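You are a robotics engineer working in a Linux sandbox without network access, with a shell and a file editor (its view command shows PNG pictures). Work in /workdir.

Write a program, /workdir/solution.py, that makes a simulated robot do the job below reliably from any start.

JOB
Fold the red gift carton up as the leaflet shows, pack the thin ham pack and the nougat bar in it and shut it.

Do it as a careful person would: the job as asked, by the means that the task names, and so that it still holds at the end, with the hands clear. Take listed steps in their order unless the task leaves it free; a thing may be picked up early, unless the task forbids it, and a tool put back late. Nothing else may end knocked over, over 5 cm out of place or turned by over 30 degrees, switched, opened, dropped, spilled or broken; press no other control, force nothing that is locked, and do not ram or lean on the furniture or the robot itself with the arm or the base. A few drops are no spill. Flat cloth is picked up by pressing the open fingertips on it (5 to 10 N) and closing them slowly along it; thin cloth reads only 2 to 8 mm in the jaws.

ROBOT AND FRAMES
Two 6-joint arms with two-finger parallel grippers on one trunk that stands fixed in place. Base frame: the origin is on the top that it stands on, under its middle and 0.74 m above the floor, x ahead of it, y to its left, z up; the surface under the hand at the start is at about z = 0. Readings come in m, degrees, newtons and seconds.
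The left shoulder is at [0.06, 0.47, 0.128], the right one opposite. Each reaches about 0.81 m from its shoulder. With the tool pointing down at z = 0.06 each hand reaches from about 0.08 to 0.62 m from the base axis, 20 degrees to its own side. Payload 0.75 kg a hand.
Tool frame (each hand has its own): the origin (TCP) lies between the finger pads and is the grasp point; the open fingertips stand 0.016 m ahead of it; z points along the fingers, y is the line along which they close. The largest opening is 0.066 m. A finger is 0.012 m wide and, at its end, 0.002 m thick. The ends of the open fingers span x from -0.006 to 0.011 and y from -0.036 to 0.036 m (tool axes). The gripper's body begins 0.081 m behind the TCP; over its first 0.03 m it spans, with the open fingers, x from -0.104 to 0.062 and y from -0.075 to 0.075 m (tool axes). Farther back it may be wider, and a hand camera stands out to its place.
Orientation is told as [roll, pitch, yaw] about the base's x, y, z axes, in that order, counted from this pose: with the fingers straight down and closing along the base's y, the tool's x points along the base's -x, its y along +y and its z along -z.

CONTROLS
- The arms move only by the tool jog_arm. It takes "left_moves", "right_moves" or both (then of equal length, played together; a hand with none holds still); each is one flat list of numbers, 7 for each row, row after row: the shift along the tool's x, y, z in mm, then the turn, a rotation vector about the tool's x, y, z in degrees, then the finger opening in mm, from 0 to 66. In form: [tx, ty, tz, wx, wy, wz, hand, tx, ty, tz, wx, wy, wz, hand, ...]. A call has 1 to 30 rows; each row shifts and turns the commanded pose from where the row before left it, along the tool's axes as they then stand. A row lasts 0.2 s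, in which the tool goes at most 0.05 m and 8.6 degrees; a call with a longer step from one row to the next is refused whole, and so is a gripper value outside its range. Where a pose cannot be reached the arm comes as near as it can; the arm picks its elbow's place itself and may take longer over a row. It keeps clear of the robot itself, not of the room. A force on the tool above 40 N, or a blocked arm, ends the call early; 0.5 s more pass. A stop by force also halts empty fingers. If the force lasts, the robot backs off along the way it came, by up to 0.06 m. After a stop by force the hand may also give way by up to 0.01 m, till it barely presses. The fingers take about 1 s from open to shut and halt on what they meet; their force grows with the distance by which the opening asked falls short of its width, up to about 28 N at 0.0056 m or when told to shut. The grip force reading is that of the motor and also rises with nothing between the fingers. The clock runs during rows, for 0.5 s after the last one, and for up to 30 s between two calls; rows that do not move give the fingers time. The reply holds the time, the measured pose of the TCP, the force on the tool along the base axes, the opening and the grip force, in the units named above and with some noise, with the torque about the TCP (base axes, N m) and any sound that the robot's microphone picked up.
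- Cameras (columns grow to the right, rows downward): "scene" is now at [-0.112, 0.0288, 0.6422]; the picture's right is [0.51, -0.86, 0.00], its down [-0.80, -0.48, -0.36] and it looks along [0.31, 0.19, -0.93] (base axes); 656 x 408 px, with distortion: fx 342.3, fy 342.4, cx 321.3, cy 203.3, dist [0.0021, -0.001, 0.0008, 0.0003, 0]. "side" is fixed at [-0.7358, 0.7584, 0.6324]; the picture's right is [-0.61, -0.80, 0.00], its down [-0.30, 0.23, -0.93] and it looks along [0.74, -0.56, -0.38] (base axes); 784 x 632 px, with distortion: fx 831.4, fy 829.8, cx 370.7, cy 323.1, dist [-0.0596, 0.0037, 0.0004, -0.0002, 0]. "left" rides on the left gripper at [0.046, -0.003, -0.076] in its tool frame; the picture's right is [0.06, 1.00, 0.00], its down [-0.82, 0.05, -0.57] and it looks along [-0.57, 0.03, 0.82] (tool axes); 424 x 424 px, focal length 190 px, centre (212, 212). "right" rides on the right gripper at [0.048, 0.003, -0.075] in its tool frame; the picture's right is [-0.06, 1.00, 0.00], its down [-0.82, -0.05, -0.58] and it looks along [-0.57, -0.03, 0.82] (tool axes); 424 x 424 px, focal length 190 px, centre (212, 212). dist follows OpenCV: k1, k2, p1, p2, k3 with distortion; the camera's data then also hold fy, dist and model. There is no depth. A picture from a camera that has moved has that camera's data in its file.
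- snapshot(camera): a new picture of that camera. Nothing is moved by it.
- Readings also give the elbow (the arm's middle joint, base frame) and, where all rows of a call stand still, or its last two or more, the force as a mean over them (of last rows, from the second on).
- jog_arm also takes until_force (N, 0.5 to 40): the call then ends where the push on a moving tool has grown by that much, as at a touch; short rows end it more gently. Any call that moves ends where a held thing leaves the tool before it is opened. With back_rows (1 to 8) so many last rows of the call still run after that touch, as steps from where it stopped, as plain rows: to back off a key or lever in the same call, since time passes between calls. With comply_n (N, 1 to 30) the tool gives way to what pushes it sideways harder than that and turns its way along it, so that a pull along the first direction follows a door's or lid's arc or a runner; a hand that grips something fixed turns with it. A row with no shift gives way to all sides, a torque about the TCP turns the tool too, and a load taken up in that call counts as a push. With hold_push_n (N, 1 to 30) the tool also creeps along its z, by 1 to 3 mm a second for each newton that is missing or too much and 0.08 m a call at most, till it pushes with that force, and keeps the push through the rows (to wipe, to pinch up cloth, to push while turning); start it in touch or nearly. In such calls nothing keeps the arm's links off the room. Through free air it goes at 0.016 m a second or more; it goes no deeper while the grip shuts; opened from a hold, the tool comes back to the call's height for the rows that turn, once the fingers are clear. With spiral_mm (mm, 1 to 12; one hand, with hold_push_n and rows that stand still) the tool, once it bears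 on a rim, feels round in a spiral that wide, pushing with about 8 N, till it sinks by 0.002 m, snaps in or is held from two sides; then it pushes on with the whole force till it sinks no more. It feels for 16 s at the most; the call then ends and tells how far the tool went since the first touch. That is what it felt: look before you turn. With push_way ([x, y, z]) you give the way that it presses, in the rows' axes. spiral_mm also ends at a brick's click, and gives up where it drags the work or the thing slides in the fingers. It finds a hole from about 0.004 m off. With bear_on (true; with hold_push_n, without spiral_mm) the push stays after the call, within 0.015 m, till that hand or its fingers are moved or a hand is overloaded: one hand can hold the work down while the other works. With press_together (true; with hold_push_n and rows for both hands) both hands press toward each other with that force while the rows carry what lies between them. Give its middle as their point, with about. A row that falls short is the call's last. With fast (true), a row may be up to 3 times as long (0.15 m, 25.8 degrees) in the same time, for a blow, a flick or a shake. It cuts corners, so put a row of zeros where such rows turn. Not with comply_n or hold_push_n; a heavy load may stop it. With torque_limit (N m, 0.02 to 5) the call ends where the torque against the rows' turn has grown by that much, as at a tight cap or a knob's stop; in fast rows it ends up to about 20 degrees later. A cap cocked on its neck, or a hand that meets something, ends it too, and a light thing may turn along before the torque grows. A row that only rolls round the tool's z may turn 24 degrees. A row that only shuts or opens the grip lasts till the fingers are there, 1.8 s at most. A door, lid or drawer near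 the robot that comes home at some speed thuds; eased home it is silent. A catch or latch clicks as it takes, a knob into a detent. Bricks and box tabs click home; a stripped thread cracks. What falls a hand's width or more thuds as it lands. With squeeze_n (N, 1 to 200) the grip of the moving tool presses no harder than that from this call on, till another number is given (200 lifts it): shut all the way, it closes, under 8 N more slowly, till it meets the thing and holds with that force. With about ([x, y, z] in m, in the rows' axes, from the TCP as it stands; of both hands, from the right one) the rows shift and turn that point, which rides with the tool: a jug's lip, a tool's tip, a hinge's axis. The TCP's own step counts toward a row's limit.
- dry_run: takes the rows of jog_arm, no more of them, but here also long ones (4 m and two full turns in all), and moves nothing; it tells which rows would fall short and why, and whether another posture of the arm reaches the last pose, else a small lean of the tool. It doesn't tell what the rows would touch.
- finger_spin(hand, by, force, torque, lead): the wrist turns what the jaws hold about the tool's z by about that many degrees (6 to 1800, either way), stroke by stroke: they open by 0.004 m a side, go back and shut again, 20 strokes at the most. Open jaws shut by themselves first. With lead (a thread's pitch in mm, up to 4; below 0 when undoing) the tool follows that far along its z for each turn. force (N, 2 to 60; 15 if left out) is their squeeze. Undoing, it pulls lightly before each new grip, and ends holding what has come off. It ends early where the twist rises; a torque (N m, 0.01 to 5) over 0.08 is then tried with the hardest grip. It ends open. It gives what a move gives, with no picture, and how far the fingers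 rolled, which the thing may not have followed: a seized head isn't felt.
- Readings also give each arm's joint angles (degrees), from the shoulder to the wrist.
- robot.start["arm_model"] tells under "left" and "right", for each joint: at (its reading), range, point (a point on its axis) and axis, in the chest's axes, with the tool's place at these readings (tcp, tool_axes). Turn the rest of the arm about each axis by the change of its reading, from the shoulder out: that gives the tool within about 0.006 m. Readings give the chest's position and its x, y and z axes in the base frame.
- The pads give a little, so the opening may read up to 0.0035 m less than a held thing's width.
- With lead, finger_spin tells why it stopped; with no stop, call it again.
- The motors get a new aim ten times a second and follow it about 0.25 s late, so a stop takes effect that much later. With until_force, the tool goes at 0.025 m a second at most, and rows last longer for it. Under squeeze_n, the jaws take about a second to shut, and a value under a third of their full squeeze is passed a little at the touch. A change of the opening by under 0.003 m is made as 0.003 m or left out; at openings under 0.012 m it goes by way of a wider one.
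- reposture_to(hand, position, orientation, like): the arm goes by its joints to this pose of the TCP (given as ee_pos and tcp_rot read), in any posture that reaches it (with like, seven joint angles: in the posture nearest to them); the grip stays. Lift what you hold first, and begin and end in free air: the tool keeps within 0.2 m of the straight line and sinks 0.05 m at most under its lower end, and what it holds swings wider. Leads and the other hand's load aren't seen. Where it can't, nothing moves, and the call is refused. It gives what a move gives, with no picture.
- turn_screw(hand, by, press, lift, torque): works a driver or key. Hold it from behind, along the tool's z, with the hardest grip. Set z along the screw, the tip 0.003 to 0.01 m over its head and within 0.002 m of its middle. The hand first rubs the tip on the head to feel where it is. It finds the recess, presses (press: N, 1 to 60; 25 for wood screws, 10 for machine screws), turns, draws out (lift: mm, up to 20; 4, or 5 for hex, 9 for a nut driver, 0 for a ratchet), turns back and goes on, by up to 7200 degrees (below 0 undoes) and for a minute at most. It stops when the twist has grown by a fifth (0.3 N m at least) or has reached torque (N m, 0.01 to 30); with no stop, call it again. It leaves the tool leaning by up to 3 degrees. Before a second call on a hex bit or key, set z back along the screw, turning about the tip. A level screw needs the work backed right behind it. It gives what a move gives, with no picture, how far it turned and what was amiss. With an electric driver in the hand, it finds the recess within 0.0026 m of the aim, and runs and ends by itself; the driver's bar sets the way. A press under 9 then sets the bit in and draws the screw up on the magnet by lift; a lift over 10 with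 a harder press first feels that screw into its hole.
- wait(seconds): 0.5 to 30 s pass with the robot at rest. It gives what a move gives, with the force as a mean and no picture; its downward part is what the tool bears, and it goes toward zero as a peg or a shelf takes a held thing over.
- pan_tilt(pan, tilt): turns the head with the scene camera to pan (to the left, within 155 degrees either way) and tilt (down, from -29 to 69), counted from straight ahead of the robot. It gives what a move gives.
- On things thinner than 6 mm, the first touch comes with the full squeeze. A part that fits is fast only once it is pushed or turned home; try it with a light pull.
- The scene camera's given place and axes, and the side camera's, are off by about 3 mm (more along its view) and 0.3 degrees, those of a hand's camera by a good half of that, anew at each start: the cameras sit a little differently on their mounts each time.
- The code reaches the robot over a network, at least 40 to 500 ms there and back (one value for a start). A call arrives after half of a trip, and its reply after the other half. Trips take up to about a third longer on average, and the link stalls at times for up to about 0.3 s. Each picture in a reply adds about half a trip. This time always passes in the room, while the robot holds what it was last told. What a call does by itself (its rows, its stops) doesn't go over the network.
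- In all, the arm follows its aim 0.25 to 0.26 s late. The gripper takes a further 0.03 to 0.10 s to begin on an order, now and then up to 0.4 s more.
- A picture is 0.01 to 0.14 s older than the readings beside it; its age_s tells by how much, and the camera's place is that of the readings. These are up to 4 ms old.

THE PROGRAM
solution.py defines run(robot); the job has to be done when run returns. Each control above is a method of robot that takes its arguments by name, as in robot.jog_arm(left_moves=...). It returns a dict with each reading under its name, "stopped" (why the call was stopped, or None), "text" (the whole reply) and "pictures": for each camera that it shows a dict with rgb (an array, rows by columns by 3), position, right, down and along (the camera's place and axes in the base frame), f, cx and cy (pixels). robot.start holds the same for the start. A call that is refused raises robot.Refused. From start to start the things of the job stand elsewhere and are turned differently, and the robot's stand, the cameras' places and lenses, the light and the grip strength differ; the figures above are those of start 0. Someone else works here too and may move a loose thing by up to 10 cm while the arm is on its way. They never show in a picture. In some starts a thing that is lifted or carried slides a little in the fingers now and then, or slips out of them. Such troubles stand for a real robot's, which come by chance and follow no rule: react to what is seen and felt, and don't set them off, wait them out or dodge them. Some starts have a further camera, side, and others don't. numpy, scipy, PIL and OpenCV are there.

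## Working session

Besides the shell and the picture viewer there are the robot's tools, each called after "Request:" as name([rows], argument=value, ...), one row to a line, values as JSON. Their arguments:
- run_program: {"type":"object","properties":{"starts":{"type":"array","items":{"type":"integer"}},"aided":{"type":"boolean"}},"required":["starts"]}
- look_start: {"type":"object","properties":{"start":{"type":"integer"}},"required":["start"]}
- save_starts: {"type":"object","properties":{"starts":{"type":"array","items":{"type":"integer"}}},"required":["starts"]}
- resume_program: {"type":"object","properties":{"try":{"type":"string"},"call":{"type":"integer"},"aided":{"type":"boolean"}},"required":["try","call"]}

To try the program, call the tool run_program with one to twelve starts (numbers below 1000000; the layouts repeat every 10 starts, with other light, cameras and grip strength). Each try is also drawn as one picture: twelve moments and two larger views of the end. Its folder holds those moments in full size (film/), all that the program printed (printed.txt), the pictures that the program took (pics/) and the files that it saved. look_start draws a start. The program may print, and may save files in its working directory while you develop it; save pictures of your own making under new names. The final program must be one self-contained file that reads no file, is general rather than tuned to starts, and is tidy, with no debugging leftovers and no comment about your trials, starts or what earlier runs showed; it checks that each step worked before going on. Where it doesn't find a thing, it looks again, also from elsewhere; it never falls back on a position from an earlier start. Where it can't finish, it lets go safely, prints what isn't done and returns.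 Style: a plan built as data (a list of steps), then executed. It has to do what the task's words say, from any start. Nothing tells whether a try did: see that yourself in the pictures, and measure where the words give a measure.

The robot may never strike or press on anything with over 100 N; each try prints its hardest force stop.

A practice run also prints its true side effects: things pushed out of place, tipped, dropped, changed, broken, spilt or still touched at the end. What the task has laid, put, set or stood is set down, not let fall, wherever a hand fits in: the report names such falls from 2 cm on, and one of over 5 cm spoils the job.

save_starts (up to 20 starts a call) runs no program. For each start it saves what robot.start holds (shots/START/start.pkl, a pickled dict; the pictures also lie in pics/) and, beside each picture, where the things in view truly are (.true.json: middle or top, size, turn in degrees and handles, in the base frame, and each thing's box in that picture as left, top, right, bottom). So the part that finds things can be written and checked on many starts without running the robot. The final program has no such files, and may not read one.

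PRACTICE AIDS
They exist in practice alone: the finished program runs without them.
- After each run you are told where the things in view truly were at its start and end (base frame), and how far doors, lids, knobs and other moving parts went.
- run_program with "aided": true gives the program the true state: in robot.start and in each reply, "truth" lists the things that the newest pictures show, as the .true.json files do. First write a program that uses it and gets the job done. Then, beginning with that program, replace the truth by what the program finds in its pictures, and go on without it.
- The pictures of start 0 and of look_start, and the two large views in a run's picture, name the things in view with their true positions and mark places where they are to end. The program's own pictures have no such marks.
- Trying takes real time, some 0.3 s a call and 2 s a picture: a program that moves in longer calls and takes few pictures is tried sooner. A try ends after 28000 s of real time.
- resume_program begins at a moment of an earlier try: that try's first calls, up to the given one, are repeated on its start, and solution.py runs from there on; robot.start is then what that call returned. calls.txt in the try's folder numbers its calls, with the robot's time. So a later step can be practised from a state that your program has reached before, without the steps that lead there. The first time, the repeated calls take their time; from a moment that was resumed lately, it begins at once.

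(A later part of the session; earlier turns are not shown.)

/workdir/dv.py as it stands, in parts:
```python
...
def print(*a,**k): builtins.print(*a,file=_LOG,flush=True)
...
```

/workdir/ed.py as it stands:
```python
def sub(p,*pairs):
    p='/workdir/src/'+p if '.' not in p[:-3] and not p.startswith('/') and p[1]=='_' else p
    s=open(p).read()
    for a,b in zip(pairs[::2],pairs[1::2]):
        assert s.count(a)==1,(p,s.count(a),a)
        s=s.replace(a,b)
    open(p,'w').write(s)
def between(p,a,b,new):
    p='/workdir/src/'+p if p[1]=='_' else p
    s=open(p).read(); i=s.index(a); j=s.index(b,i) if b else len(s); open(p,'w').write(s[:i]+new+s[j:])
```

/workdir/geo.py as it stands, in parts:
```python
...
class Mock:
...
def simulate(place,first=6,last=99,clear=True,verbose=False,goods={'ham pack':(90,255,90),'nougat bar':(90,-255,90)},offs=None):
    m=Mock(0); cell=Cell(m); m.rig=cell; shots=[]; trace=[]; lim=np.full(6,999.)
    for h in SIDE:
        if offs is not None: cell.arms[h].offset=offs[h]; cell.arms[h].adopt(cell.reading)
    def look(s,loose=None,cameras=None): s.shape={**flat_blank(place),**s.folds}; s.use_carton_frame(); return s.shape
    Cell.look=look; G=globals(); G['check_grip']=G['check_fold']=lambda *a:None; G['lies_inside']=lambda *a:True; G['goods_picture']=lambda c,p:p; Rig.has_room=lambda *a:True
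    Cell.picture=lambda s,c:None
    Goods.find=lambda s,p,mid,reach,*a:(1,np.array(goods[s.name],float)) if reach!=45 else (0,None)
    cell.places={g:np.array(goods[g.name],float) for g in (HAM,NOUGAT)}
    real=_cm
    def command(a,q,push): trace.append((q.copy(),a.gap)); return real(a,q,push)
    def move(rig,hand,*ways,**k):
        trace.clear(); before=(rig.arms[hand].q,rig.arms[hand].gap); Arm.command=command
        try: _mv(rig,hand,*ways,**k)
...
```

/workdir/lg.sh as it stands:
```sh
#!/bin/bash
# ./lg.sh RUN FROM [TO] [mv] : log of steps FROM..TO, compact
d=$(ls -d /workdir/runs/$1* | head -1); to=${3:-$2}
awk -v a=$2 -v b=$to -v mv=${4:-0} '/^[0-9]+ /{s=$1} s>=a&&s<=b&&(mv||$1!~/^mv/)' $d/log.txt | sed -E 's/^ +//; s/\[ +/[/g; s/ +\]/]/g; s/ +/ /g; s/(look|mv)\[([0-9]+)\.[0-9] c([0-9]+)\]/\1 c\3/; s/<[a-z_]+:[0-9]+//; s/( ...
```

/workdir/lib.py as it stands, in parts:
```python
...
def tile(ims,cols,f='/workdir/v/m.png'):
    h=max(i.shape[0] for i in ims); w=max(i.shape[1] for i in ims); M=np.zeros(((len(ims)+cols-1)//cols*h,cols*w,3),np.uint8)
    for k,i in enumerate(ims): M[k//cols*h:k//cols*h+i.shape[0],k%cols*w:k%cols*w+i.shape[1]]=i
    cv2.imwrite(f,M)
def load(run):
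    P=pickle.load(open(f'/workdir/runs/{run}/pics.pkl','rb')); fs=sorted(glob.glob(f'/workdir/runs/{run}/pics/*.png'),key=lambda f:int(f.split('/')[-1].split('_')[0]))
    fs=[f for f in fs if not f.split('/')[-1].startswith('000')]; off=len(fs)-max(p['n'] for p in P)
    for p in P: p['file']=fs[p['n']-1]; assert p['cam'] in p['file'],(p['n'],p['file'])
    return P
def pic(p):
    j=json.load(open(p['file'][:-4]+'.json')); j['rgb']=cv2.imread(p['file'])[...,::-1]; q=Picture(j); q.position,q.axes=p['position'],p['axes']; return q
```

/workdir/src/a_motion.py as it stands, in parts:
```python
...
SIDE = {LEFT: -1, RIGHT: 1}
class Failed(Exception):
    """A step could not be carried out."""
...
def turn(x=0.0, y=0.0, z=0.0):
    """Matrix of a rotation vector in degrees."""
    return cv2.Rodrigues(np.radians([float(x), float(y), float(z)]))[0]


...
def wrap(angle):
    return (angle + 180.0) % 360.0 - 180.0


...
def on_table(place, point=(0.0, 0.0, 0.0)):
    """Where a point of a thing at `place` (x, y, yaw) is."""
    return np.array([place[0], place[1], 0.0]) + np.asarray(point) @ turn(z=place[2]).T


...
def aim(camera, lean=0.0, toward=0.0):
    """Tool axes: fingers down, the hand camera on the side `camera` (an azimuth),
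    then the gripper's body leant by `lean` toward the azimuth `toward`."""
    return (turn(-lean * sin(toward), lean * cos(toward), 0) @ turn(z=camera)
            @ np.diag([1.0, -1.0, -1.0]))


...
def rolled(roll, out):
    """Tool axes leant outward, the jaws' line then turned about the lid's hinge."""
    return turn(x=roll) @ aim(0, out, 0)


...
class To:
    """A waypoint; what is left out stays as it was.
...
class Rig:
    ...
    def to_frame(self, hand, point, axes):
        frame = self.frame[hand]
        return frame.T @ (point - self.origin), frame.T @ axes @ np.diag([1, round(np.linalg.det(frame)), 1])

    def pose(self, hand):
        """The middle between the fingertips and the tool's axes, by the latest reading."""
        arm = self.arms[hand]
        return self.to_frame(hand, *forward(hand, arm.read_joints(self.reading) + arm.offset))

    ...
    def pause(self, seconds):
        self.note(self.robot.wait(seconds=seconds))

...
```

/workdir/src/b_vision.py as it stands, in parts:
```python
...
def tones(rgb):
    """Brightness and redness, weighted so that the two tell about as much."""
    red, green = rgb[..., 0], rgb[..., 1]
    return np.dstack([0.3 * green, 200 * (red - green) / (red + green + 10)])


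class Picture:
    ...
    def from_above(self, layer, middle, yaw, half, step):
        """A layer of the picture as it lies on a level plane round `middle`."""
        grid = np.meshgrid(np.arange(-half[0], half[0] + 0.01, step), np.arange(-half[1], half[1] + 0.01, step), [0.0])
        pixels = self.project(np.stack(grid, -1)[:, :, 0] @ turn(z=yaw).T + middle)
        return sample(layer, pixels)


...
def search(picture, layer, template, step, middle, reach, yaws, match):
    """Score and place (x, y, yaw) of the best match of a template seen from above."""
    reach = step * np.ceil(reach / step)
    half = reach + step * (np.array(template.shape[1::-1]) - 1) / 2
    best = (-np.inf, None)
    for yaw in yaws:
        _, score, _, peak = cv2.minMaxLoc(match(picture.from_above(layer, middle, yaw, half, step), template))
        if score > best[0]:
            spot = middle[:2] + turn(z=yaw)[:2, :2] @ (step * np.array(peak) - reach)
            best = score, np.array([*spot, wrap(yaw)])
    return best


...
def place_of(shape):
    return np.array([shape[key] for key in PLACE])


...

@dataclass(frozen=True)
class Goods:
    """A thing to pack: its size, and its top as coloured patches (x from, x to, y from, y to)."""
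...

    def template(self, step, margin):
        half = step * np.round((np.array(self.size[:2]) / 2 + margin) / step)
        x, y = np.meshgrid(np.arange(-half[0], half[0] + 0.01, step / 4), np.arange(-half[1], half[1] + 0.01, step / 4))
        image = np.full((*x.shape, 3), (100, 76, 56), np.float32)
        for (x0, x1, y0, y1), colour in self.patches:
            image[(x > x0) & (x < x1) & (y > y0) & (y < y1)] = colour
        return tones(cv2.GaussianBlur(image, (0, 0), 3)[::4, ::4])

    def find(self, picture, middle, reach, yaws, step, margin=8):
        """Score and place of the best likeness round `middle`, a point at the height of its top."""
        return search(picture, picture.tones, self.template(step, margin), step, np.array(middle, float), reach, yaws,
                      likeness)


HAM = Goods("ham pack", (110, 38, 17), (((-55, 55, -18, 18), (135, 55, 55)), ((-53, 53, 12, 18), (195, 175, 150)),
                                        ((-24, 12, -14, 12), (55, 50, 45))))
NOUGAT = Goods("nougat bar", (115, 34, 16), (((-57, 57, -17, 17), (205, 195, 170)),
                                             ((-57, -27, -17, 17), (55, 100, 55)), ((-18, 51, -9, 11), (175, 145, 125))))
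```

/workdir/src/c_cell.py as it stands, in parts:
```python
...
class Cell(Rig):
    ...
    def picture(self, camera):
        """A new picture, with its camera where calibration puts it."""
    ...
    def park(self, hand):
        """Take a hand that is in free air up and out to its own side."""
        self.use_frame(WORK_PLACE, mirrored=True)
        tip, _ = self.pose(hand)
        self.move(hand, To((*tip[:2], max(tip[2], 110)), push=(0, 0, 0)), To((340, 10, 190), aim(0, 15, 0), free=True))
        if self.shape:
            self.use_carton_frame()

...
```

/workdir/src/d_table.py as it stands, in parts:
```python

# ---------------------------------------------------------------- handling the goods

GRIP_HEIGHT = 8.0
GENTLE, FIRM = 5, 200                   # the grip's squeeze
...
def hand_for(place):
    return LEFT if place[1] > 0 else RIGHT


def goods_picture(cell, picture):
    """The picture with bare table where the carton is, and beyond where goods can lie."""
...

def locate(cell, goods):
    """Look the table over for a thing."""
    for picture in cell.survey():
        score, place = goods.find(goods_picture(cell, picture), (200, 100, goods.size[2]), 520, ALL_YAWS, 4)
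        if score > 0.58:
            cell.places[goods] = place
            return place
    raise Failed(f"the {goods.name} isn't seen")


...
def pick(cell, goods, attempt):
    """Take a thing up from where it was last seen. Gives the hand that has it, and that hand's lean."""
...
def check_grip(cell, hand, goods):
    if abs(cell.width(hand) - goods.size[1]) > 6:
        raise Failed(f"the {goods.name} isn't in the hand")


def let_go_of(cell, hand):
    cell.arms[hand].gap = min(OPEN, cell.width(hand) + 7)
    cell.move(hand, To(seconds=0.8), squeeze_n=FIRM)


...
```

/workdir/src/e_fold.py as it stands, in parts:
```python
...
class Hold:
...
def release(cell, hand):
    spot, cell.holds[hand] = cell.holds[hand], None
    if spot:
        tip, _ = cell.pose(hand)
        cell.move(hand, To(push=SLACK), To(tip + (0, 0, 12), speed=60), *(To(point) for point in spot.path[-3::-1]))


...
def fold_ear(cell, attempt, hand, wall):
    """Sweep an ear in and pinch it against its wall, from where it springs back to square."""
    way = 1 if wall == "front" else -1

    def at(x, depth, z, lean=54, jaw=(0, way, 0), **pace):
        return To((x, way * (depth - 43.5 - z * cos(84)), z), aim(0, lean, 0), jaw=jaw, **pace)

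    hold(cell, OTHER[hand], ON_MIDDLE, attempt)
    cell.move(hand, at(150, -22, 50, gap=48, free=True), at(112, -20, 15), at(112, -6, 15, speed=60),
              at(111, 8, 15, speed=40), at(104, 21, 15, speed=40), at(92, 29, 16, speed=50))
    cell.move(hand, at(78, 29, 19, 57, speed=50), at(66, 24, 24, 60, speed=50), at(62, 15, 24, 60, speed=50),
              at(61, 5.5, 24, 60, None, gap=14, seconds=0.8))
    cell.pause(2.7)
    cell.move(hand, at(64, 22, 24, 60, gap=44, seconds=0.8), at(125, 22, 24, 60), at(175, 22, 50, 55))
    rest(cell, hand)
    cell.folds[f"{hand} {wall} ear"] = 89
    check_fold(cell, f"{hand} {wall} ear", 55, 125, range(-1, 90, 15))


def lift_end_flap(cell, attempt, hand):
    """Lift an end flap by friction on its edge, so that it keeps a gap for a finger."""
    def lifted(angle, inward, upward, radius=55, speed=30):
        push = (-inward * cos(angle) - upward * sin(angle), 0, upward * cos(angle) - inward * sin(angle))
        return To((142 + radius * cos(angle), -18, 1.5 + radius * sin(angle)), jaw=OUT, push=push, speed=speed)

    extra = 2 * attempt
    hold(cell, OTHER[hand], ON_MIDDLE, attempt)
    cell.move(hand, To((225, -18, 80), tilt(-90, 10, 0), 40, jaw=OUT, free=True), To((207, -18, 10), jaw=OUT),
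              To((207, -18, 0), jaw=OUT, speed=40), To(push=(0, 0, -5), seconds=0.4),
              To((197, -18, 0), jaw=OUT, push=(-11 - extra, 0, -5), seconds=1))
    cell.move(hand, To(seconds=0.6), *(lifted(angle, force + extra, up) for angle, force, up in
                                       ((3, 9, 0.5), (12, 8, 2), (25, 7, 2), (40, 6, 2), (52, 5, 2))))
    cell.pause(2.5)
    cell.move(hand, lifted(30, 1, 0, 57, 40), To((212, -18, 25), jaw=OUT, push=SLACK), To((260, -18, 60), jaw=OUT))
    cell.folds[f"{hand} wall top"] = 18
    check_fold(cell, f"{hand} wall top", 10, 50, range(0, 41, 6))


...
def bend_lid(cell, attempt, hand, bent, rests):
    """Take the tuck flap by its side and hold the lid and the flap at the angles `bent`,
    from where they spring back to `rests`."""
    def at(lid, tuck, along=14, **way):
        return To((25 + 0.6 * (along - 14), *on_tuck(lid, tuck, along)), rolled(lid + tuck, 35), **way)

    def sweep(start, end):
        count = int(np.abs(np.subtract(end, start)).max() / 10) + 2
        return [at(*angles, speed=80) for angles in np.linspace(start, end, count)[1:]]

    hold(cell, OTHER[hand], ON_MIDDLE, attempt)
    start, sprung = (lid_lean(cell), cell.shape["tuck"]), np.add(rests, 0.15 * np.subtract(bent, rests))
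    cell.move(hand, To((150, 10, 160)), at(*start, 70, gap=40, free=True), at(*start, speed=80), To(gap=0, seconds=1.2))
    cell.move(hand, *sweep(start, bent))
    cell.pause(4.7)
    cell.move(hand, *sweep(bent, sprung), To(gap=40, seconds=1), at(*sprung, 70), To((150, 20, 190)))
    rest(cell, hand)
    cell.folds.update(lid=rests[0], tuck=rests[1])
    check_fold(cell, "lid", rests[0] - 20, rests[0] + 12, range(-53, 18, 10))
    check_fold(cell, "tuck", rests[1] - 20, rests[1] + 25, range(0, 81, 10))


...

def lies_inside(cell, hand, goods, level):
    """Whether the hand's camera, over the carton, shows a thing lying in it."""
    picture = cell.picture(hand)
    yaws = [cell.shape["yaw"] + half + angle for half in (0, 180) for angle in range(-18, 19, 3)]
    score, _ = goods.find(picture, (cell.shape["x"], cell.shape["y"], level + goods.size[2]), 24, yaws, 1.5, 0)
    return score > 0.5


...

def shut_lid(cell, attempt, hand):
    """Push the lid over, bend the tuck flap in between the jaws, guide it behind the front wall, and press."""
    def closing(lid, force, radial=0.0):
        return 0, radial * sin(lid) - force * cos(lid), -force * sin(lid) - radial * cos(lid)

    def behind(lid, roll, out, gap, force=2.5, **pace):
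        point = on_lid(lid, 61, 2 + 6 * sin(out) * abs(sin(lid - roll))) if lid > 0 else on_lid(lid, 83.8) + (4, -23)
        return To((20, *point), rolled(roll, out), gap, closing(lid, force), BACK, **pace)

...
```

```bash
cd /workdir; for s in 0 1 2 3 4 5 7; do for st in 11 16; do ./lg.sh 051_start$s $st $st 1 | awk -v t="$s/$st" '/lift_end_flap:121[47]/{sub(/\|H.*/,""); sub(/^c[0-9]+ lift_end_flap:[0-9]+ . to\[[^]]*\]/,""); o=o $0} /hold:1092/{e=$4" "$5" "$6} /check_fold/{sub(/.*~lid:[-0-9]+/,""); print t,e,o,$0; o=""}' | sed 's/  */ /g' | cut -c1-170; done; done; ./lg.sh 051_start1 13 17 | grep -v "hold:1079" | cut -c1-150
```

```text
0/11 err[-2 -1.8 0.2] e[-1 -2.9 0.6] F[12 -4 3] w41.0 e[-5.6 -2.4 1.3] F[3 -2 0] w39.5 ~Rt:1 
0/11 err[-2.6 -1.5 0.1] e[-1.6 -0.5 0.6] F[13 -3 4] w42.2 e[-7 -2.4 2.5] F[3 -3 -1] w40.7 ~Rt:12 Ri=14
0/16 err[-2.3 -0.3 1] e[-2 -1.3 0.7] F[10 -1 5] w41.0 e[1.8 -0.4 -2.1] F[5 -2 1] w40.7 ~Lt:16 Lo=5 Lt=28 Li=4
1/11 err[0.5 5.3 -0.6] e[-0.9 -1.4 0.8] F[10 -3 5] w41.0 e[0.1 -1.6 -0.8] F[7 -4 2] w40.7 ~Rt:19 Rt=3 Ri=19 moved[1 2 0]
1/16 err[0.1 5.9 -0.3] e[-2.3 -2.8 0.8] F[11 -3 7] w41.8 e[1.3 -1 -1.5] F[6 -2 2] w41.0 ~Lt:17 Lo=3 Lt=32 Li=4
2/11 err[-1.3 3 -0.2] e[-1.6 0.6 0.4] F[12 -4 7] w40.3 e[-0.1 0.7 0.3] F[6 -3 1] w39.5 ~Rt:20 Rt=17 Ri=4
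2/16 err[-1.4 4.2 -0.1] e[-1 -2.6 0.7] F[10 -1 6] w40.0 e[-0 -2.2 -1.1] F[6 -2 1] w39.3 ~Lt:16 Lt=31 Li=4
3/11 err[-0.1 -3.7 -0.2] e[-1 -1.2 0.9] F[9 -3 5] w40.0 e[-4.6 -1.4 1.9] F[2 -2 -0] w38.8 ~Rt:7 Rt=6
3/11 err[-0.1 -3.7 -0.3] e[-3.1 -2 1] F[13 -4 3] w41.3 e[-2 -0.6 0.9] F[5 -1 -1] w40.0 ~Rt:13 Rt=11 Ri=3
3/16 err[-0.1 -3.3 0.3] e[-1.9 -1.1 1] F[12 -4 9] w41.4 e[0.6 0.7 -0.5] F[6 -2 1] w40.6 ~Lt:13 Lt=28 Li=3
4/11 err[-3.5 3.9 0.5] e[-1.1 -1.6 0.5] F[10 -2 9] w41.4 e[2.6 -1.8 -2.2] F[6 -2 0] w40.9 ~Rt:18 Rt=13 Ri=7
4/16 err[-3.3 4.7 0.6] e[-0.9 -1 1.6] F[13 -4 9] w41.6 e[-0.5 -1 -1.5] F[6 -1 1] w40.7 ~Lt:19 Lo=6 Lt=26 Li=8
5/11 err[3.2 2.4 -0.8] e[-1.2 0 0.1] F[11 -4 7] w41.5 e[1.3 -0 -1.9] F[5 -1 1] w40.6 ~Rt:19 Rt=8 Ri=13
5/16 err[3.1 2.9 -0.8] e[-1 -2.6 1.1] F[13 -3 10] w40.8 e[-1.7 -2.9 -1.3] F[6 -1 1] w39.5 ~Lt:13 Lo=11 Lt=25 Li=5
7/11 err[3.4 3.4 -0.6] e[-2.3 -0.2 0.7] F[13 -4 9] w42.0 e[-0.5 -0.3 -0.8] F[7 -3 3] w41.2 ~Rt:19 Rt=8 Ri=12
7/16 err[3.7 3.4 -0.7] e[0.1 0.2 1.9] F[13 -3 13] w40.3 e[1.7 -0.1 -2.1] F[5 -1 1] w39.3 ~Lt:16 Lo=6 Lt=24 Li=8
13 lean the lid back [847.7 c333 cpu30]
look c340 hold:1092 err[-0.1 5.1 -0.5] n160/0.77 ~B:77 ~lid:7 
look c348 check_fold:1099 err[0.1 5.9 -0.3] n176/0.81 ~B:71 ~lid:-27 B=53 lid=7
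look c350 check_fold:1099 err[0 5.2 -0.5] n206/0.94 ~B:56 ~tuck:5 
14 fold the left back ear in [888.6 c350 cpu31]
look c351 hold:1092 err[-0 5.2 -0.5] n208/0.94 ~B:56 ~lid:5 
look c358 check_fold:1099 err[0.1 2.7 -1.4] n160/0.86 ~B:92 ~lid:3 ~Lbe:33 B=88 lid=9 Lbe=87
Attempt 1 to fold the left back ear in failed: the left back ear stands at 33 degrees.
look c368 hold:1092 err[-0.1 -1.7 -2.9] n126/0.65 ~B:92 
look c376 check_fold:1099 err[0.5 5.4 -0.4] n185/0.91 ~B:90 ~lid:8 ~Lbe:89 
15 fold the left front ear in [954.3 c376 cpu35]
look c377 hold:1092 err[-0.1 5.6 -0.3] n103/0.51 ~B:-6 ~lid:-8 
look c384 check_fold:1099 err[0.2 4 -1] n178/0.92 ~B:91 ~lid:6 ~Lfe:89 Lfe=86
16 lift the left end flap [973.2 c384 cpu38]
look c385 hold:1092 err[0.1 5.9 -0.3] n42/0.22 ~B:-7 ~lid:-8 
look c392 check_fold:1099 err[0.3 5.8 -0.2] n100/0.51 ~B:-7 ~lid:-8 ~Lt:17 Lo=3 Lt=32 Li=4
17 close the left end [994.5 c392 cpu42]
look c398 hold:1092 err[0.4 5.8 0.1] n228/0.97 ~B:90 ~lid:7 Rt=95 Ri=86 moved[2 -0 0]
Attempt 1 to close the left end failed: the left end hasn't clicked home.
look c421 hold:1092 err[1.1 5.4 -0.8] n153/0.78 ~B:92 ~lid:-3 
Attempt 2 to close the left end failed: the left end hasn't clicked home.
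look c440 hold:1092 err[0.7 5.1 -0.8] n155/0.81 ~B:93 ~lid:-4 
Attempt 3 to close the left end failed: the left end hasn't clicked home.
look c459 hold:1092 err[0.6 5.6 -0.9] n160/0.83 ~B:93 ~lid:-3 
Attempt 4 to close the left end failed: the left end hasn't clicked home.
NOT DONE from close the left end
```

```bash
cd /workdir; python - <<'E'
import pickle,numpy as np
for s in (0,1,2,3,4,5,7):
    P=pickle.load(open(f'runs/051_start{s}/pics.pkl','rb')); o=[]
    for st in (7,8,9,10,11,12,13):
        Q=[p for p in P if p['step']==st and p['cam']=='scene']; t=Q[-1]['true']
        o.append(f"{st}:F{t['F']:.0f} B{t['B']:.0f} l{t['lid']:.0f}"+(f" e{t['Rbe']:.0f}/{t['Rfe']:.0f}" if st==11 else ''))
    print(s,' | '.join(o))
E
./lg.sh 051_start3 8 8 1 | grep -v "release\|rest:" | cut -c1-140;  ./lg.sh 051_start1 12 12 | cut -c1-140
```

```text
0 7:F86 B11 l-0 | 8:F84 B81 l10 | 9:F84 B78 l9 | 10:F79 B78 l9 | 11:F79 B78 l9 e90/92 | 12:F88 B88 l8 | 13:F89 B88 l-10
1 7:F85 B11 l0 | 8:F84 B81 l11 | 9:F84 B77 l10 | 10:F78 B77 l10 | 11:F78 B77 l10 e90/91 | 12:F88 B74 l10 | 13:F88 B53 l7
2 7:F85 B11 l0 | 8:F84 B81 l11 | 9:F84 B77 l10 | 10:F78 B77 l10 | 11:F78 B77 l10 e89/88 | 12:F88 B88 l9 | 13:F88 B88 l-9
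3 7:F84 B11 l0 | 8:F83 B82 l10 | 9:F83 B77 l9 | 10:F77 B77 l9 | 11:F77 B77 l9 e89/91 | 12:F88 B88 l9 | 13:F88 B88 l-10
4 7:F86 B10 l0 | 8:F84 B81 l11 | 9:F84 B78 l10 | 10:F80 B78 l10 | 11:F80 B78 l10 e87/88 | 12:F88 B88 l9 | 13:F89 B88 l-9
5 7:F86 B10 l0 | 8:F85 B80 l11 | 9:F85 B76 l10 | 10:F81 B76 l10 | 11:F81 B76 l10 e89/90 | 12:F88 B74 l10 | 13:F88 B88 l-8
7 7:F86 B10 l0 | 8:F85 B81 l10 | 9:F85 B76 l10 | 10:F80 B76 l10 | 11:F80 B75 l10 e88/90 | 12:F88 B75 l10 | 13:F88 B88 l-10
8 raise the back wall [604.0 c217 cpu21]
c219 hold:1077 l to[120 -50 100] e[-0.9 -1.2 -0.4] F[-3 1 -0] w0.0 
look c220 hold:1079 err[-0.2 -4.7 0.1] n241/0.98 moved[0 2 0] tilt=11
c221 hold:1085 l to[10 12 3] e[-1.4 -0.8 2.6] F[1 -1 8] w0.0 
c222 hold:1089 l to[10 12 3] e[-1.6 -0.6 2.3] F[1 -2 25] w0.0 
look c223 hold:1092 err[-0.4 -4.3 0.1] n243/0.97 ~B:11 
c225 raise_back_wall:1170 r to[45 190 43] e[1.9 0.8 0.5] F[3 -4 1] w38.6 |H e[-2 -1 2] F23
c226 raise_back_wall:1172 r to[54 42 154] e[1.1 5.1 0.1] F[-2 5 -1] w35.7 |H e[-2 -1 2] F24
c228 raise_back_wall:1174 r to[49 147 112] e[0 0.1 -1.3] F[3 -4 0] w35.6 |H e[-2 -1 2] F23
c230 hold:1077 l to[150 -10 100] e[0.5 -0.6 -1.5] F[-3 2 0] w0.0 
c231 hold:1085 l to[136 5 3] e[-0 0.1 4.2] F[3 0 6] w0.0 
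c232 hold:1089 l to[136 5 3] e[-0.3 0.4 3.7] F[3 -3 29] w0.0 
c233 raise_back_wall:1177 r to[57 -108 66] e[1.2 4.1 5.3] F[-0 3 3] w33.0 |H e[-0 0 4] F31
c235 raise_back_wall:1179 r to[139 50 154] e[0.7 1.2 1.1] F[-2 2 -1] w32.8 |H e[-1 1 4] F32
look c238 check_fold:1099 err[0.2 -4 -0.3] n270/0.95 ~B:81 ~lid:10 F=83 B=82 lid=10
12 close the right end [732.2 c291 cpu28]
look c294 hold:1079 err[0.3 5.4 -0.5] n261/0.92 ~B:78 ~lid:9 
look c297 hold:1092 err[0.5 5 -0.6] n216/0.86 ~B:79 ~lid:7 
Attempt 1 to close the right end failed: the right end hasn't clicked home.
look c317 hold:1079 err[1.1 6 -0.2] n230/0.87 ~B:77 ~lid:7 B=74 Ro=50 Rt=43 Ri=63 moved[-2 -1 0]
look c320 hold:1092 err[1.1 5.9 -0.2] n188/0.83 ~B:77 ~lid:7 moved[2 1 0]
!! 843.3 jog_arm close_end:1259 heard: click 
look c333 check_fold:1099 err[0.7 6 -0.5] n174/0.83 ~B:76 ~lid:8 ~Ro:88 F=88 Ro=89 Rt=85 Ri=94
```

```bash
cd /workdir; ./lg.sh 051_start2 22 22 | grep find | tail -12| cut -c1-130; ./lg.sh 051_start0 22 22 | grep locate | cut -c1-130; ./lg.sh 051_start4 17 17 1 | grep -v "release\|rest:" | cut -c1-150
```

```text
find[c460] lies_inside:1333 nougat bar r24 0.45 at[323.8 -29.3 -68.5] err[59.2 18.7 16.5]
find[c463] locate:850 nougat bar r520 0.68 at[302.9 -352.8 80] err[379.6 -30.3 165]
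find[c465] look_down_at:879 nougat bar r60 0.62 at[256.5 -386.9 160] err[409.5 -79.5 -115]
find[c465] look_down_at:880 nougat bar r8 0.59 at[258.5 -384.5 158] err[407.3 -77.3 -117]
find[c469] look_down_at:879 nougat bar r60 0.68 at[254.5 -396.5 -180] err[418.9 -82.3 -95]
find[c469] look_down_at:880 nougat bar r8 0.66 at[255.5 -397.5 -180] err[420 -81.4 -95]
find[c479] lies_inside:1333 nougat bar r24 0.43 at[323.8 -29.4 -68.5] err[59.2 18.7 16.5]
find[c482] locate:850 nougat bar r520 0.68 at[302.9 -352.8 80] err[379.6 -30.3 165]
find[c484] look_down_at:879 nougat bar r60 0.63 at[256.5 -386.9 160] err[409.5 -79.5 -115]
find[c484] look_down_at:880 nougat bar r8 0.59 at[257.7 -386.3 160] err[409.1 -78.2 -115]
find[c488] look_down_at:879 nougat bar r60 0.67 at[253.3 -407.4 -170] err[429.7 -84.4 -85]
find[c488] look_down_at:880 nougat bar r8 0.65 at[255.1 -399.3 -178] err[421.8 -82 -93]
find[c412] locate:850 nougat bar r520 0.88 at[92 -256 90] err[-0 0 0]
find[c443] locate:850 nougat bar r520 0.34 at[-44 56 90] err[50.6 348.9 -5]
find[c446] locate:850 nougat bar r520 0.33 at[416 276 -90] err[229.7 -128.5 175]
find[c449] locate:850 nougat bar r520 0.33 at[306.5 172.5 60] err[136.1 -10.4 -35]
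find[c452] locate:850 nougat bar r520 0.33 at[409.2 317.3 -140] err[271.5 -125.4 125]
find[c455] locate:850 nougat bar r520 0.34 at[440 -264 90] err[-310.4 -105.4 -5]
find[c458] locate:850 nougat bar r520 0.31 at[291.1 -189.1 -50] err[-222.7 36.4 -145]
find[c461] locate:850 nougat bar r520 0.32 at[316 -348 90] err[-383.2 25.5 -5]
find[c473] locate:850 nougat bar r520 0.34 at[-44 56 90] err[50.6 348.9 -5]
find[c476] locate:850 nougat bar r520 0.34 at[428 280 -90] err[232.6 -140.8 175]
find[c479] locate:850 nougat bar r520 0.33 at[306.5 172.5 60] err[136.1 -10.4 -35]
find[c482] locate:850 nougat bar r520 0.33 at[419.5 305.1 -140] err[258.3 -134.6 125]
find[c485] locate:850 nougat bar r520 0.33 at[436 -260 90] err[-306 -101.7 -5]
find[c488] locate:850 nougat bar r520 0.31 at[294.2 -186.5 -50] err[-220.4 33.2 -145]
find[c491] locate:850 nougat bar r520 0.32 at[316 -344 90] err[-379.3 25.1 -5]
find[c503] locate:850 nougat bar r520 0.34 at[-44 56 90] err[50.6 348.9 -5]
find[c506] locate:850 nougat bar r520 0.33 at[416 276 -90] err[229.7 -128.5 175]
find[c509] locate:850 nougat bar r520 0.33 at[336.2 159.9 60] err[121 -38.9 -35]
find[c512] locate:850 nougat bar r520 0.33 at[416.5 302.5 -140] err[256.1 -131.3 125]
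find[c515] locate:850 nougat bar r520 0.33 at[440 -260 90] err[-306.4 -105.7 -5]
find[c518] locate:850 nougat bar r520 0.31 at[291.1 -189.1 -50] err[-222.7 36.4 -145]
find[c521] locate:850 nougat bar r520 0.32 at[316 -344 90] err[-379.3 25.1 -5]
17 close the left end [942.1 c370 cpu28]
c372 hold:1077 r to[130 -40 100] e[1.9 -0.9 -2.2] F[-2 2 1] w0.0 
look c373 hold:1079 err[-3 5.5 0.7] n244/0.97 ~B:90 ~lid:-10 Lo=0 Lt=11
c374 hold:1085 r to[75 -5 59] e[1 -1.7 3.3] F[2 -1 8] w0.0 
c375 hold:1089 r to[75 -5 59] e[-1.7 -2.9 -0] F[-1 3 22] w0.0 
look c376 hold:1092 err[-1.9 5.7 0.2] n235/0.96 ~B:90 ~lid:-10 tuck=-1 Rt=96 Ri=84
c377 close_end:1242 l to[165 -0 20] e[-0.3 -0.1 -0.1] F[3 -1 0] w49.2 |H e[-2 -3 -0] F23
c378 close_end:1244 l to[54 -1 94] e[2.9 0.9 -1.6] F[5 -2 0] w31.7 |H e[-2 -3 0] F23
c379 close_end:1246 l to[45 -0 58] e[-0.6 -0 2] F[-5 2 0] w0.0 |H e[-2 -3 0] F22
c380 close_end:1248 l to[73 2 51] e[-0.2 -0.3 1.4] F[-3 2 -1] w62.1 |H e[-2 -3 0] F22
c381 close_end:1251 l to[66 1 45] e[0.1 1.7 2.2] F[3 -1 2] w49.7 |H e[-2 -3 0] F22
!! 973.3 jog_arm close_end:1252 stopped in row 8 (left hand): the held thing left the tool
c385 close_end:1252 l to[75 0 13] e[1.7 11.4 6.8] F[8 -1 6] w29.2 |H e[-3 -4 -0] F21
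c386 close_end:1254 l to[82 0 13] e[-4.8 11.3 7.4] F[-3 3 4] w20.7 |H e[-3 -4 -0] F21
c387 close_end:1255 l to[82 -0 13] e[1.1 10.8 6.4] F[4 1 13] w8.7 |H e[-3 -4 -0] F21
c388 close_end:1257 l to[130 -50 100] e[1.8 0.6 -0.4] F[-2 1 -1] w27.8 |H e[-3 -4 -0] F21
!! 997.2 jog_arm close_end:1259 heard: click 
c390 close_end:1259 l to[74 -5 59] e[0.7 -1.1 0.6] F[0 -0 23] w0.0 |H e[-3 -4 -0] F21
c391 close_end:1261 l to[130 -40 100] e[-0.1 -0.4 -1.3] F[-3 1 -1] w0.0 |H e[-3 -4 -0] F22
look c394 check_fold:1099 err[-3.5 5.7 0.7] n194/0.98 ~B:90 ~lid:-10 ~Lo:88 Lbe=89 Lo=90 Lt=95 Li=84 Rfe=90 moved[2 -0.1 -1]
```

```bash
cd /workdir; python - <<'E'
from ed import *
sub('b_vision.py','''    """Score and place (x, y, yaw) of the best match of a template seen from above."""
    reach = step * np.ceil(reach / step)
''','''    """Score and place (x, y, yaw) of the best match of a template seen from above.

    `reach` is one figure, or one for along the template and one for across it.
    """
    reach = step * np.ceil(np.divide(reach, step))
''','''    def template(self, step, margin):
        half = step * np.round((np.array(self.size[:2]) / 2 + margin) / step)''','''    def template(self, step, ground):
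        half = step * np.round((np.array(self.size[:2]) / 2 + 8) / step)''','np.full((*x.shape, 3), (100, 76, 56), np.float32)','np.full((*x.shape, 3), ground, np.float32)',
'yaws, step, margin=8):','yaws, step, ground=TABLE_COLOUR):','self.template(step, margin)','self.template(step, ground)',
'''@dataclass(frozen=True)
class Goods:''','''TABLE_COLOUR, SHADED_CARD = (100, 76, 56), (60, 22, 22)


@dataclass(frozen=True)
class Goods:''')
E
cat > /tmp/t.py <<'E'
from lib import *
for r in (0,2,3,4,5,7):
    P=load(f'051_start{r}')
    for p in P:
        if p['step'] in(21,22) and p['cam']!='scene' and p['where'].startswith(('pack','lies')):
            q=pic(p); sh=p['shape']; pl=place_of(sh); g=HAM if p['step']==21 else NOUGAT; R=turn(z=-pl[2])
            o=f"{r} {p['step']} {p['where'][:4]} "
            if p['where'].startswith('pack'):
                for G in (SHADED_CARD,(45,35,35),(90,35,35)):
                    s,h=g.find(q,on_table(pl,(0,-3,91)),(45,9),[pl[2]+a+b for a in (0,180) for b in (-3,0,3)],1.5,G); o+=f' {s:.2f} {(R@(on_table(h)-on_table(pl)))[:2]}'
            else:
                for gg,lv in ((HAM,20),(NOUGAT,36)):
                    s,h=gg.find(q,on_table(pl,(0,0,lv)),(60,24),[pl[2]+a+b for a in (0,180) for b in range(-18,19,3)],1.5,SHADED_CARD); o+=f' {gg.name[:3]} {s:.2f} {(R@(on_table(h)-on_table(pl)))[:2]} {wrap(2*(h[2]-pl[2]))/2:.0f}'
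            print(o)
E
python - < /tmp/t.py; cat runs/05[013]*/log.txt runs/04[68]*/log.txt | grep "find\[" | grep -E "locate|look_down" | python -c "
import sys,re,collections
D=collections.defaultdict(list)
for l in sys.stdin:
    m=re.search(r'(locate|look_down_at):\d+ (\w+) \w+ r(\d+) (\S+) at\[.*err\[(.*)\]',l)
    if m:
        e=list(map(float,m[5].split())); D[m[1],m[2],m[3],abs(e[0])<16 and abs(e[1])<16].append(float(m[4]))
for k,v in sorted(D.items()): v.sort(); print(k,len(v),v[:5],v[-4:])
"
```

```text
0 21 pack  0.63 [-0. -3.] 0.40 [  2.  -11.9] 0.63 [ 1.5 -3. ]
0 21 lies  ham 0.81 [-6.  0.] 0 nou 0.41 [25.5 -1.5] 0
0 22 pack  0.75 [-3. -0.] 0.69 [-3. -0.] 0.76 [-3. -0.]
0 22 lies  ham 0.58 [-1.6  1.3] 6 nou 0.77 [-43.5   3. ] 0
0 22 lies  ham 0.58 [1.5 0.2] 6 nou 0.76 [-40.5   1.5] 0
0 22 lies  ham 0.58 [ 1.6 -1.3] 6 nou 0.77 [-40.5   1.5] 0
0 22 lies  ham 0.58 [1.5 0.2] 6 nou 0.76 [-40.5   3. ] 0
2 21 pack  0.65 [ 1.5 -1.5] 0.46 [3. 0.] 0.66 [ 1.5 -3. ]
2 21 lies  ham 0.84 [-4.5  0. ] 0 nou 0.41 [36.8 -8.4] -6
2 22 pack  0.69 [ 0.  -1.5] 0.60 [ 0.  -1.5] 0.68 [ 0.  -1.5]
2 22 lies  ham 0.47 [-10.5   3. ] 0 nou 0.58 [-43.5   1.5] 0
2 22 lies  ham 0.46 [-9.   1.5] 0 nou 0.51 [-60.    1.5] 0
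2 22 lies  ham 0.47 [-9.   1.5] 0 nou 0.51 [-60.    1.5] 0
2 22 lies  ham 0.46 [-9.   1.5] 0 nou 0.53 [-42.    1.5] 0
3 21 lies  ham 0.09 [49.6 41.4] 18 nou 0.07 [-57.4  -7.6] -9
3 21 pack  0.65 [ 1.5 -3. ] 0.37 [3.2 1.3] 0.65 [ 1.5 -3. ]
3 21 lies  ham 0.83 [-4.5 -1.5] 0 nou 0.46 [34.3 -4.8] -3
3 22 pack  0.79 [-0.  -4.5] 0.72 [-0.  -4.5] 0.79 [-0.  -4.5]
3 22 lies  ham 0.59 [-13.3   3.7] -3 nou 0.74 [-43.5   1.5] 0
3 22 lies  ham 0.60 [-12.9   9.7] -15 nou 0.74 [-42.    1.5] 0
3 22 lies  ham 0.59 [-12.5  11.1] -15 nou 0.74 [-42.    1.5] 0
3 22 lies  ham 0.60 [-12.5  11.1] -15 nou 0.74 [-42.   -0.7] 3
4 21 pack  0.65 [ 1.5 -3. ] 0.45 [ 1.7 -0.1] 0.65 [ 1.5 -3. ]
4 21 lies  ham 0.86 [-3.  -1.5] 0 nou 0.48 [36.  -4.5] 0
4 22 lies  ham 0.85 [-1.5  1.5] 0 nou 0.47 [-30.   -1.5] 0
4 22 pack  0.78 [-1.5 -3. ] 0.69 [-1.5 -3. ] 0.78 [-1.5 -3. ]
4 22 lies  ham 0.61 [-13.5   3. ] 0 nou 0.76 [-43.5   0. ] 0
5 21 pack  0.64 [-0. -3.] 0.36 [0.2 1.5] 0.64 [-0. -3.]
5 21 lies  ham 0.83 [-6.  0.] 0 nou 0.45 [34.3 -4.8] -3
5 22 pack  0.73 [-4.5 -6. ] 0.66 [-4.5 -6. ] 0.73 [-4.5 -6. ]
5 22 lies  ham 0.60 [-12.    1.5] 0 nou 0.75 [-43.5   0. ] 0
5 22 lies  ham 0.59 [-12.    1.5] 0 nou 0.74 [-42.  -0.] 0
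5 22 lies  ham 0.59 [-12.   3.] 0 nou 0.73 [-42.   -0.7] 3
5 22 lies  ham 0.59 [-12.   3.] 0 nou 0.74 [-42.   -0.7] 3
7 21 pack  0.62 [-0.  -4.5] 0.45 [-0. -3.] 0.63 [-0.  -4.5]
7 21 lies  ham 0.85 [-3.  0.] 0 nou 0.42 [35.8 -4.9] -3
7 22 pack  0.76 [-3.  -1.5] 0.69 [-3.  -1.5] 0.76 [-3.  -1.5]
7 22 lies  ham 0.58 [-14.4  10.1] -15 nou 0.72 [-45.   3.] 0
7 22 lies  ham 0.59 [-11.1  10.7] -15 nou 0.71 [-40.5   3. ] 0
7 22 lies  ham 0.60 [-11.1  10.7] -15 nou 0.72 [-42.   3.] 0
7 22 lies  ham 0.59 [-11.1  10.7] -15 nou 0.72 [-42.   3.] 0
('locate', 'ham', '520', False) 10 [0.34, 0.34, 0.49, 0.49, 0.57] [0.58, 0.58, 0.58, 0.59]
('locate', 'ham', '520', True) 57 [0.59, 0.6, 0.66, 0.66, 0.71] [0.87, 0.88, 0.88, 0.89]
('locate', 'nougat', '520', False) 51 [0.31, 0.31, 0.31, 0.32, 0.32] [0.7, 0.7, 0.7, 0.7]
('locate', 'nougat', '520', True) 73 [0.8, 0.81, 0.81, 0.81, 0.83] [0.92, 0.92, 0.92, 0.93]
('look_down_at', 'ham', '60', False) 1 [0.05] [0.05]
('look_down_at', 'ham', '60', True) 47 [0.7, 0.7, 0.7, 0.7, 0.7] [0.8, 0.8, 0.81, 0.82]
('look_down_at', 'ham', '8', False) 1 [0.06] [0.06]
('look_down_at', 'ham', '8', True) 47 [0.73, 0.73, 0.73, 0.74, 0.75] [0.82, 0.82, 0.83, 0.83]
('look_down_at', 'nougat', '60', False) 17 [0.61, 0.61, 0.62, 0.62, 0.62] [0.67, 0.68, 0.68, 0.69]
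('look_down_at', 'nougat', '60', True) 76 [0.41, 0.44, 0.7, 0.7, 0.71] [0.88, 0.88, 0.89, 0.91]
('look_down_at', 'nougat', '8', False) 17 [0.58, 0.58, 0.59, 0.59, 0.59] [0.66, 0.66, 0.67, 0.68]
('look_down_at', 'nougat', '8', True) 76 [0.34, 0.37, 0.72, 0.72, 0.72] [0.92, 0.92, 0.92, 0.93]
```

```bash
cd /workdir; cat > /tmp/t.py <<'E'
from lib import *
import re
exec(open('/workdir/src/d_table.py').read().split('# ---------------------------------------------------------------- handling the goods')[1].split('def locate')[0])
class C: pass
old=tones
def t3(w):
    def f(rgb):
        r,g,b=np.moveaxis(rgb,-1,0); return np.dstack([.3*g,200*(r-g)/(r+g+10),w*(g-b)/(g+b+10)])
    return f
import collections; D=collections.defaultdict(list); ims=[]
for run in ('051_start2','051_start0','051_start7','050_start6','050_start8','051_start9','051_start1'):
    P=load(run); L={int(m[1]):(m[2],np.array(m[3].split(),float),np.array(m[4].split(),float)) for m in re.finditer(r'find\[c(\d+)\] \S+ (\w+) \w+ r(?:520|60) \S+ at\[(.*)\] err\[(.*)\]',open(f'runs/{run}/log.txt').read())}
    seen=set()
    for p in P:
        if p['call'] in L:
            n,at,err=L[p['call']]; g=HAM if n=='ham' else NOUGAT; ok=np.abs(err[:2]).max()<16; key=(n,p['cam'],tuple((at/20).round()),p['where'][:20])
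            if key in seen: continue
            seen.add(key); c=C(); c.shape=p['shape']; o=[]
            for w in (0,200,400):
                tones=t3(w); q=goods_picture(c,pic(p)); s,pl=g.find(q,(*at[:2],17),12,at[2]+np.arange(-10,11,5),2); o.append(round(s,2))
            D[n,p['cam']=='scene',ok].append(o)
            if (not ok and o[0]>.5) or (ok and o[0]<.68): im=q.from_above(q.rgb,(*at[:2],17),at[2],(80,40),.7)[...,::-1].clip(0,255).astype(np.uint8).copy(); cv2.putText(im,f'{n} {ok} {o}',(2,10),0,.35,(0,255,255),1); ims.append(im)
for k,v in sorted(D.items()): v=np.sort(v,0); print(k,len(v),*(v[:3] if k[2] else v[-3:]).T.tolist())
tile(ims,4)
E
python - < /tmp/t.py
```

```text
('ham', False, np.False_) 1 [0.06] [0.06] [0.06]
('ham', False, np.True_) 10 [0.74, 0.78, 0.79] [0.74, 0.78, 0.79] [0.74, 0.78, 0.79]
('ham', True, np.True_) 13 [0.63, 0.68, 0.74] [0.63, 0.68, 0.74] [0.63, 0.68, 0.74]
('nougat', False, np.False_) 6 [0.65, 0.65, 0.68] [0.65, 0.65, 0.68] [0.65, 0.65, 0.68]
('nougat', False, np.True_) 13 [0.71, 0.79, 0.84] [0.71, 0.79, 0.84] [0.71, 0.79, 0.84]
('nougat', True, np.False_) 3 [0.29, 0.68, 0.7] [0.29, 0.68, 0.7] [0.29, 0.68, 0.7]
('nougat', True, np.True_) 15 [0.69, 0.84, 0.86] [0.69, 0.84, 0.86] [0.69, 0.84, 0.86]
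```

View /workdir/v/m.png

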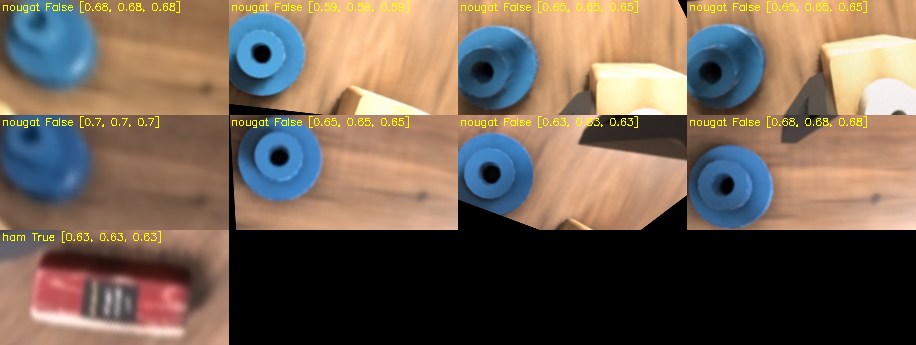

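```bash
cd /workdir; sed -i 's/tones=t3(w);/import lib; lib.tones=t3(w);/; s/(0,200,400)/(0,120,200)/' /tmp/t.py; python - < /tmp/t.py
```

```text
('ham', False, np.False_) 1 [0.06] [0.05] [0.04]
('ham', False, np.True_) 10 [0.74, 0.78, 0.79] [0.74, 0.77, 0.78] [0.75, 0.75, 0.78]
('ham', True, np.True_) 13 [0.63, 0.68, 0.74] [0.62, 0.68, 0.73] [0.62, 0.69, 0.7]
('nougat', False, np.False_) 6 [0.65, 0.65, 0.68] [0.51, 0.51, 0.53] [0.24, 0.25, 0.27]
('nougat', False, np.True_) 13 [0.71, 0.79, 0.84] [0.7, 0.79, 0.83] [0.68, 0.78, 0.82]
('nougat', True, np.False_) 3 [0.29, 0.68, 0.7] [0.14, 0.53, 0.54] [0.03, 0.26, 0.28]
('nougat', True, np.True_) 15 [0.69, 0.84, 0.86] [0.68, 0.84, 0.85] [0.65, 0.84, 0.84]
```

```bash
cd /workdir; python - <<'E'
from ed import *
sub('b_vision.py','''    """Brightness and redness, weighted so that the two tell about as much."""
    red, green = rgb[..., 0], rgb[..., 1]
    return np.dstack([0.3 * green, 200 * (red - green) / (red + green + 10)])''','''    """Brightness, redness and yellowness, weighted so that each tells about as much."""
    red, green, blue = np.moveaxis(rgb, -1, 0)
    return np.dstack([0.3 * green, 200 * (red - green) / (red + green + 10), 180 * (green - blue) / (green + blue + 10)])''')
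between('e_fold.py','def lies_inside','def shut_lid','''def offset_of(cell, hand, goods, top, across):
    """Where along the carton the hand's camera shows a thing whose top is at that height; None if it doesn't."""
    yaws = [cell.shape["yaw"] + half + angle for half in (0, 180) for angle in range(-15, 16, 3)]
    score, place = goods.find(cell.picture(hand), cell.origin + (0, 0, top), (60, across), yaws, 1.5, SHADED_CARD)
    return cell.to_frame(hand, on_table(place), np.eye(3))[0][0] if score > 0.55 else None


def pack(cell, attempt, goods, level):
    """Lay a thing in the middle of the carton, on what lies at the height `level`."""
    def approach(lean):
        return To((130, -100, 85), aim(0) @ lean, free=True), To((20, -50, 85), rolled(5, 0) @ lean), To((0, -3, 85))

    def leave():
        cell.move(hand, To((20, -50, 95)), To((150, -90, 110)))
        cell.park(hand)

    def lay_down():
        check_grip(cell, hand, goods)
        tip, _ = cell.pose(hand)
        slid = offset_of(cell, hand, goods, tip[2] + goods.size[2] - GRIP_HEIGHT, 10) or 0
        cell.move(hand, To((-slid, 1, 60)), To((-slid, 2, level + GRIP_HEIGHT + 2), speed=40), carrying=True)
        let_go_of(cell, hand)
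        cell.move(hand, To((-slid, 0, 70), speed=80), To((0, -3, 95), rolled(5, 0), speed=80))

    for hand in SIDE:
        release(cell, hand)
        cell.park(hand)
    cell.look()
    hand, offset = hand_for(cell.places[goods]), None
    if attempt:
        cell.move(hand, To(gap=45), *approach(turn()))
        offset = offset_of(cell, hand, goods, level + goods.size[2], 24)
        if offset is None:
            leave()
    if offset is None:
        locate(cell, goods)
        hand, lean = pick(cell, goods, attempt)
        cell.look()
        cell.move(hand, To((160, -130, 45), aim(0) @ lean, free=True), *approach(lean), carrying=True)
        lay_down()
    elif abs(offset) > PLAY:
        raised = (52 - level) / 2 * (abs(offset) > 20)      # one end lies on a wall
        cell.move(hand, To((offset / 2, 1, 70), gap=54), To((offset / 2, 1, level + raised + GRIP_HEIGHT), speed=40))
        cell.move(hand, To(gap=0, seconds=2), squeeze_n=GENTLE)
        cell.move(hand, To((0, -3, 85), speed=50), carrying=True)
        lay_down()
    offset = offset_of(cell, hand, goods, level + goods.size[2], 24)
    leave()
    if offset is None or abs(offset) > PLAY:
        raise Failed(f"the {goods.name} isn't seen in the middle of the carton")


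''')
sub('e_fold.py','''def offset_of(''','''PLAY = 11       # how far from the middle the goods may lie and leave room for the wings


def offset_of(''',
'''    cell.move(hand, at(78, 29, 19, 57, speed=50), at(66, 24, 24, 60, speed=50), at(62, 15, 24, 60, speed=50),
              at(61, 5.5, 24, 60, None, gap=14, seconds=0.8))
    cell.pause(2.7)
    cell.move(hand, at(64, 22, 24, 60, gap=44, seconds=0.8), at(125, 22, 24, 60), at(175, 22, 50, 55))''',
'''    cell.move(hand, at(78, 29, 19, 57, gap=40, speed=50), at(66, 24, 24, 60, gap=28, seconds=0.6),
              at(62, 17, 24, 60, gap=19, seconds=0.6), at(61, 6.5, 24, 60, None, gap=14, seconds=0.6))
    cell.pause(2.7)
    cell.move(hand, at(64, 25, 24, 60, gap=28, seconds=0.8), at(85, 25, 24, 60, gap=34, speed=60),
              at(125, 22, 24, 60, gap=44), at(175, 22, 50, 55))''',
'''((3, 9, 0.5), (12, 8, 2), (25, 7, 2), (40, 6, 2), (52, 5, 2))''','''((3, 10, 0.5), (12, 9, 2), (25, 8, 2), (40, 7, 2), (52, 5, 2))''','push=(-11 - extra, 0, -5)','push=(-12 - extra, 0, -5)',
'''    cell.move(hand, *sweep(start, bent))
''','''    if cell.shape["back"] < 85:     # draw the back wall up first, till its ear catches in the end wall
        cell.move(hand, *sweep(start, (22, start[1])))
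        start = 22, start[1]
    cell.move(hand, *sweep(start, bent))
''')
s=open('geo.py').read().replace("G['lies_inside']=lambda *a:True","G['offset_of']=lambda *a:0.").replace("G['goods_picture']=lambda c,p:p","G['goods_picture']=lambda c,p:p; G['slide_blank']=lambda *a:None")
open('geo.py','w').write(s)
E
cat > /tmp/t.py <<'E'
from lib import *
import collections; D=collections.defaultdict(list)
for r in (0,2,3,4,5,7):
    P=load(f'051_start{r}')
    for p in P:
        if p['step'] in(21,22) and p['cam']!='scene' and p['where'].startswith(('pack','lies')):
            q=pic(p); sh=p['shape']; pl=place_of(sh); g=HAM if p['step']==21 else NOUGAT; R=turn(z=-pl[2]); Y=[pl[2]+a+b for a in (0,180) for b in range(-15,16,3)]
            for gg,lv,ac in ((g,91,10),) if p['where'].startswith('pack') else ((HAM,20,24),(NOUGAT,36,24)):
                s,h=gg.find(q,on_table(pl,(0,0,lv)),(60,ac),Y,1.5,SHADED_CARD); D[p['step'],p['where'][:4],gg.name].append(f'{s:.2f}@{(R@(on_table(h)-on_table(pl)))[0]:.0f}')
for k,v in D.items(): print(k,*v)
E
python - < /tmp/t.py; python geo.py from=9 to=10 | tail -22
```

```text
(21, 'pack', 'ham pack') 0.61@-0 0.64@1 0.64@1 0.63@1 0.63@-0 0.61@-2
(21, 'lies', 'ham pack') 0.80@-6 0.82@-3 0.05@52 0.82@-4 0.85@-3 0.82@-6 0.84@-3
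(21, 'lies', 'nougat bar') 0.36@26 0.36@37 0.06@-57 0.40@36 0.42@36 0.39@34 0.37@36
(22, 'pack', 'nougat bar') 0.75@-3 0.61@-0 0.79@0 0.77@-1 0.73@-4 0.76@-3
(22, 'lies', 'ham pack') 0.58@-2 0.58@1 0.58@2 0.58@1 0.46@-10 0.46@-9 0.46@-9 0.46@-9 0.59@-13 0.60@-13 0.59@-13 0.60@-13 0.83@-2 0.61@-13 0.60@-12 0.59@-12 0.59@-12 0.59@-12 0.58@-14 0.58@-11 0.60@-11 0.59@-11
(22, 'lies', 'nougat bar') 0.76@-44 0.75@-40 0.76@-40 0.75@-40 0.53@-60 0.48@-60 0.49@-60 0.49@-60 0.74@-44 0.74@-42 0.73@-42 0.74@-42 0.40@-30 0.76@-43 0.74@-43 0.73@-42 0.72@-42 0.73@-42 0.72@-45 0.71@-40 0.72@-42 0.72@-42
9 fold the right back ear in
10 fold the right front ear in
([], 72, 23, array([99.2, 35.3, 26. , 56.4, 19.4, 20.1]))
```

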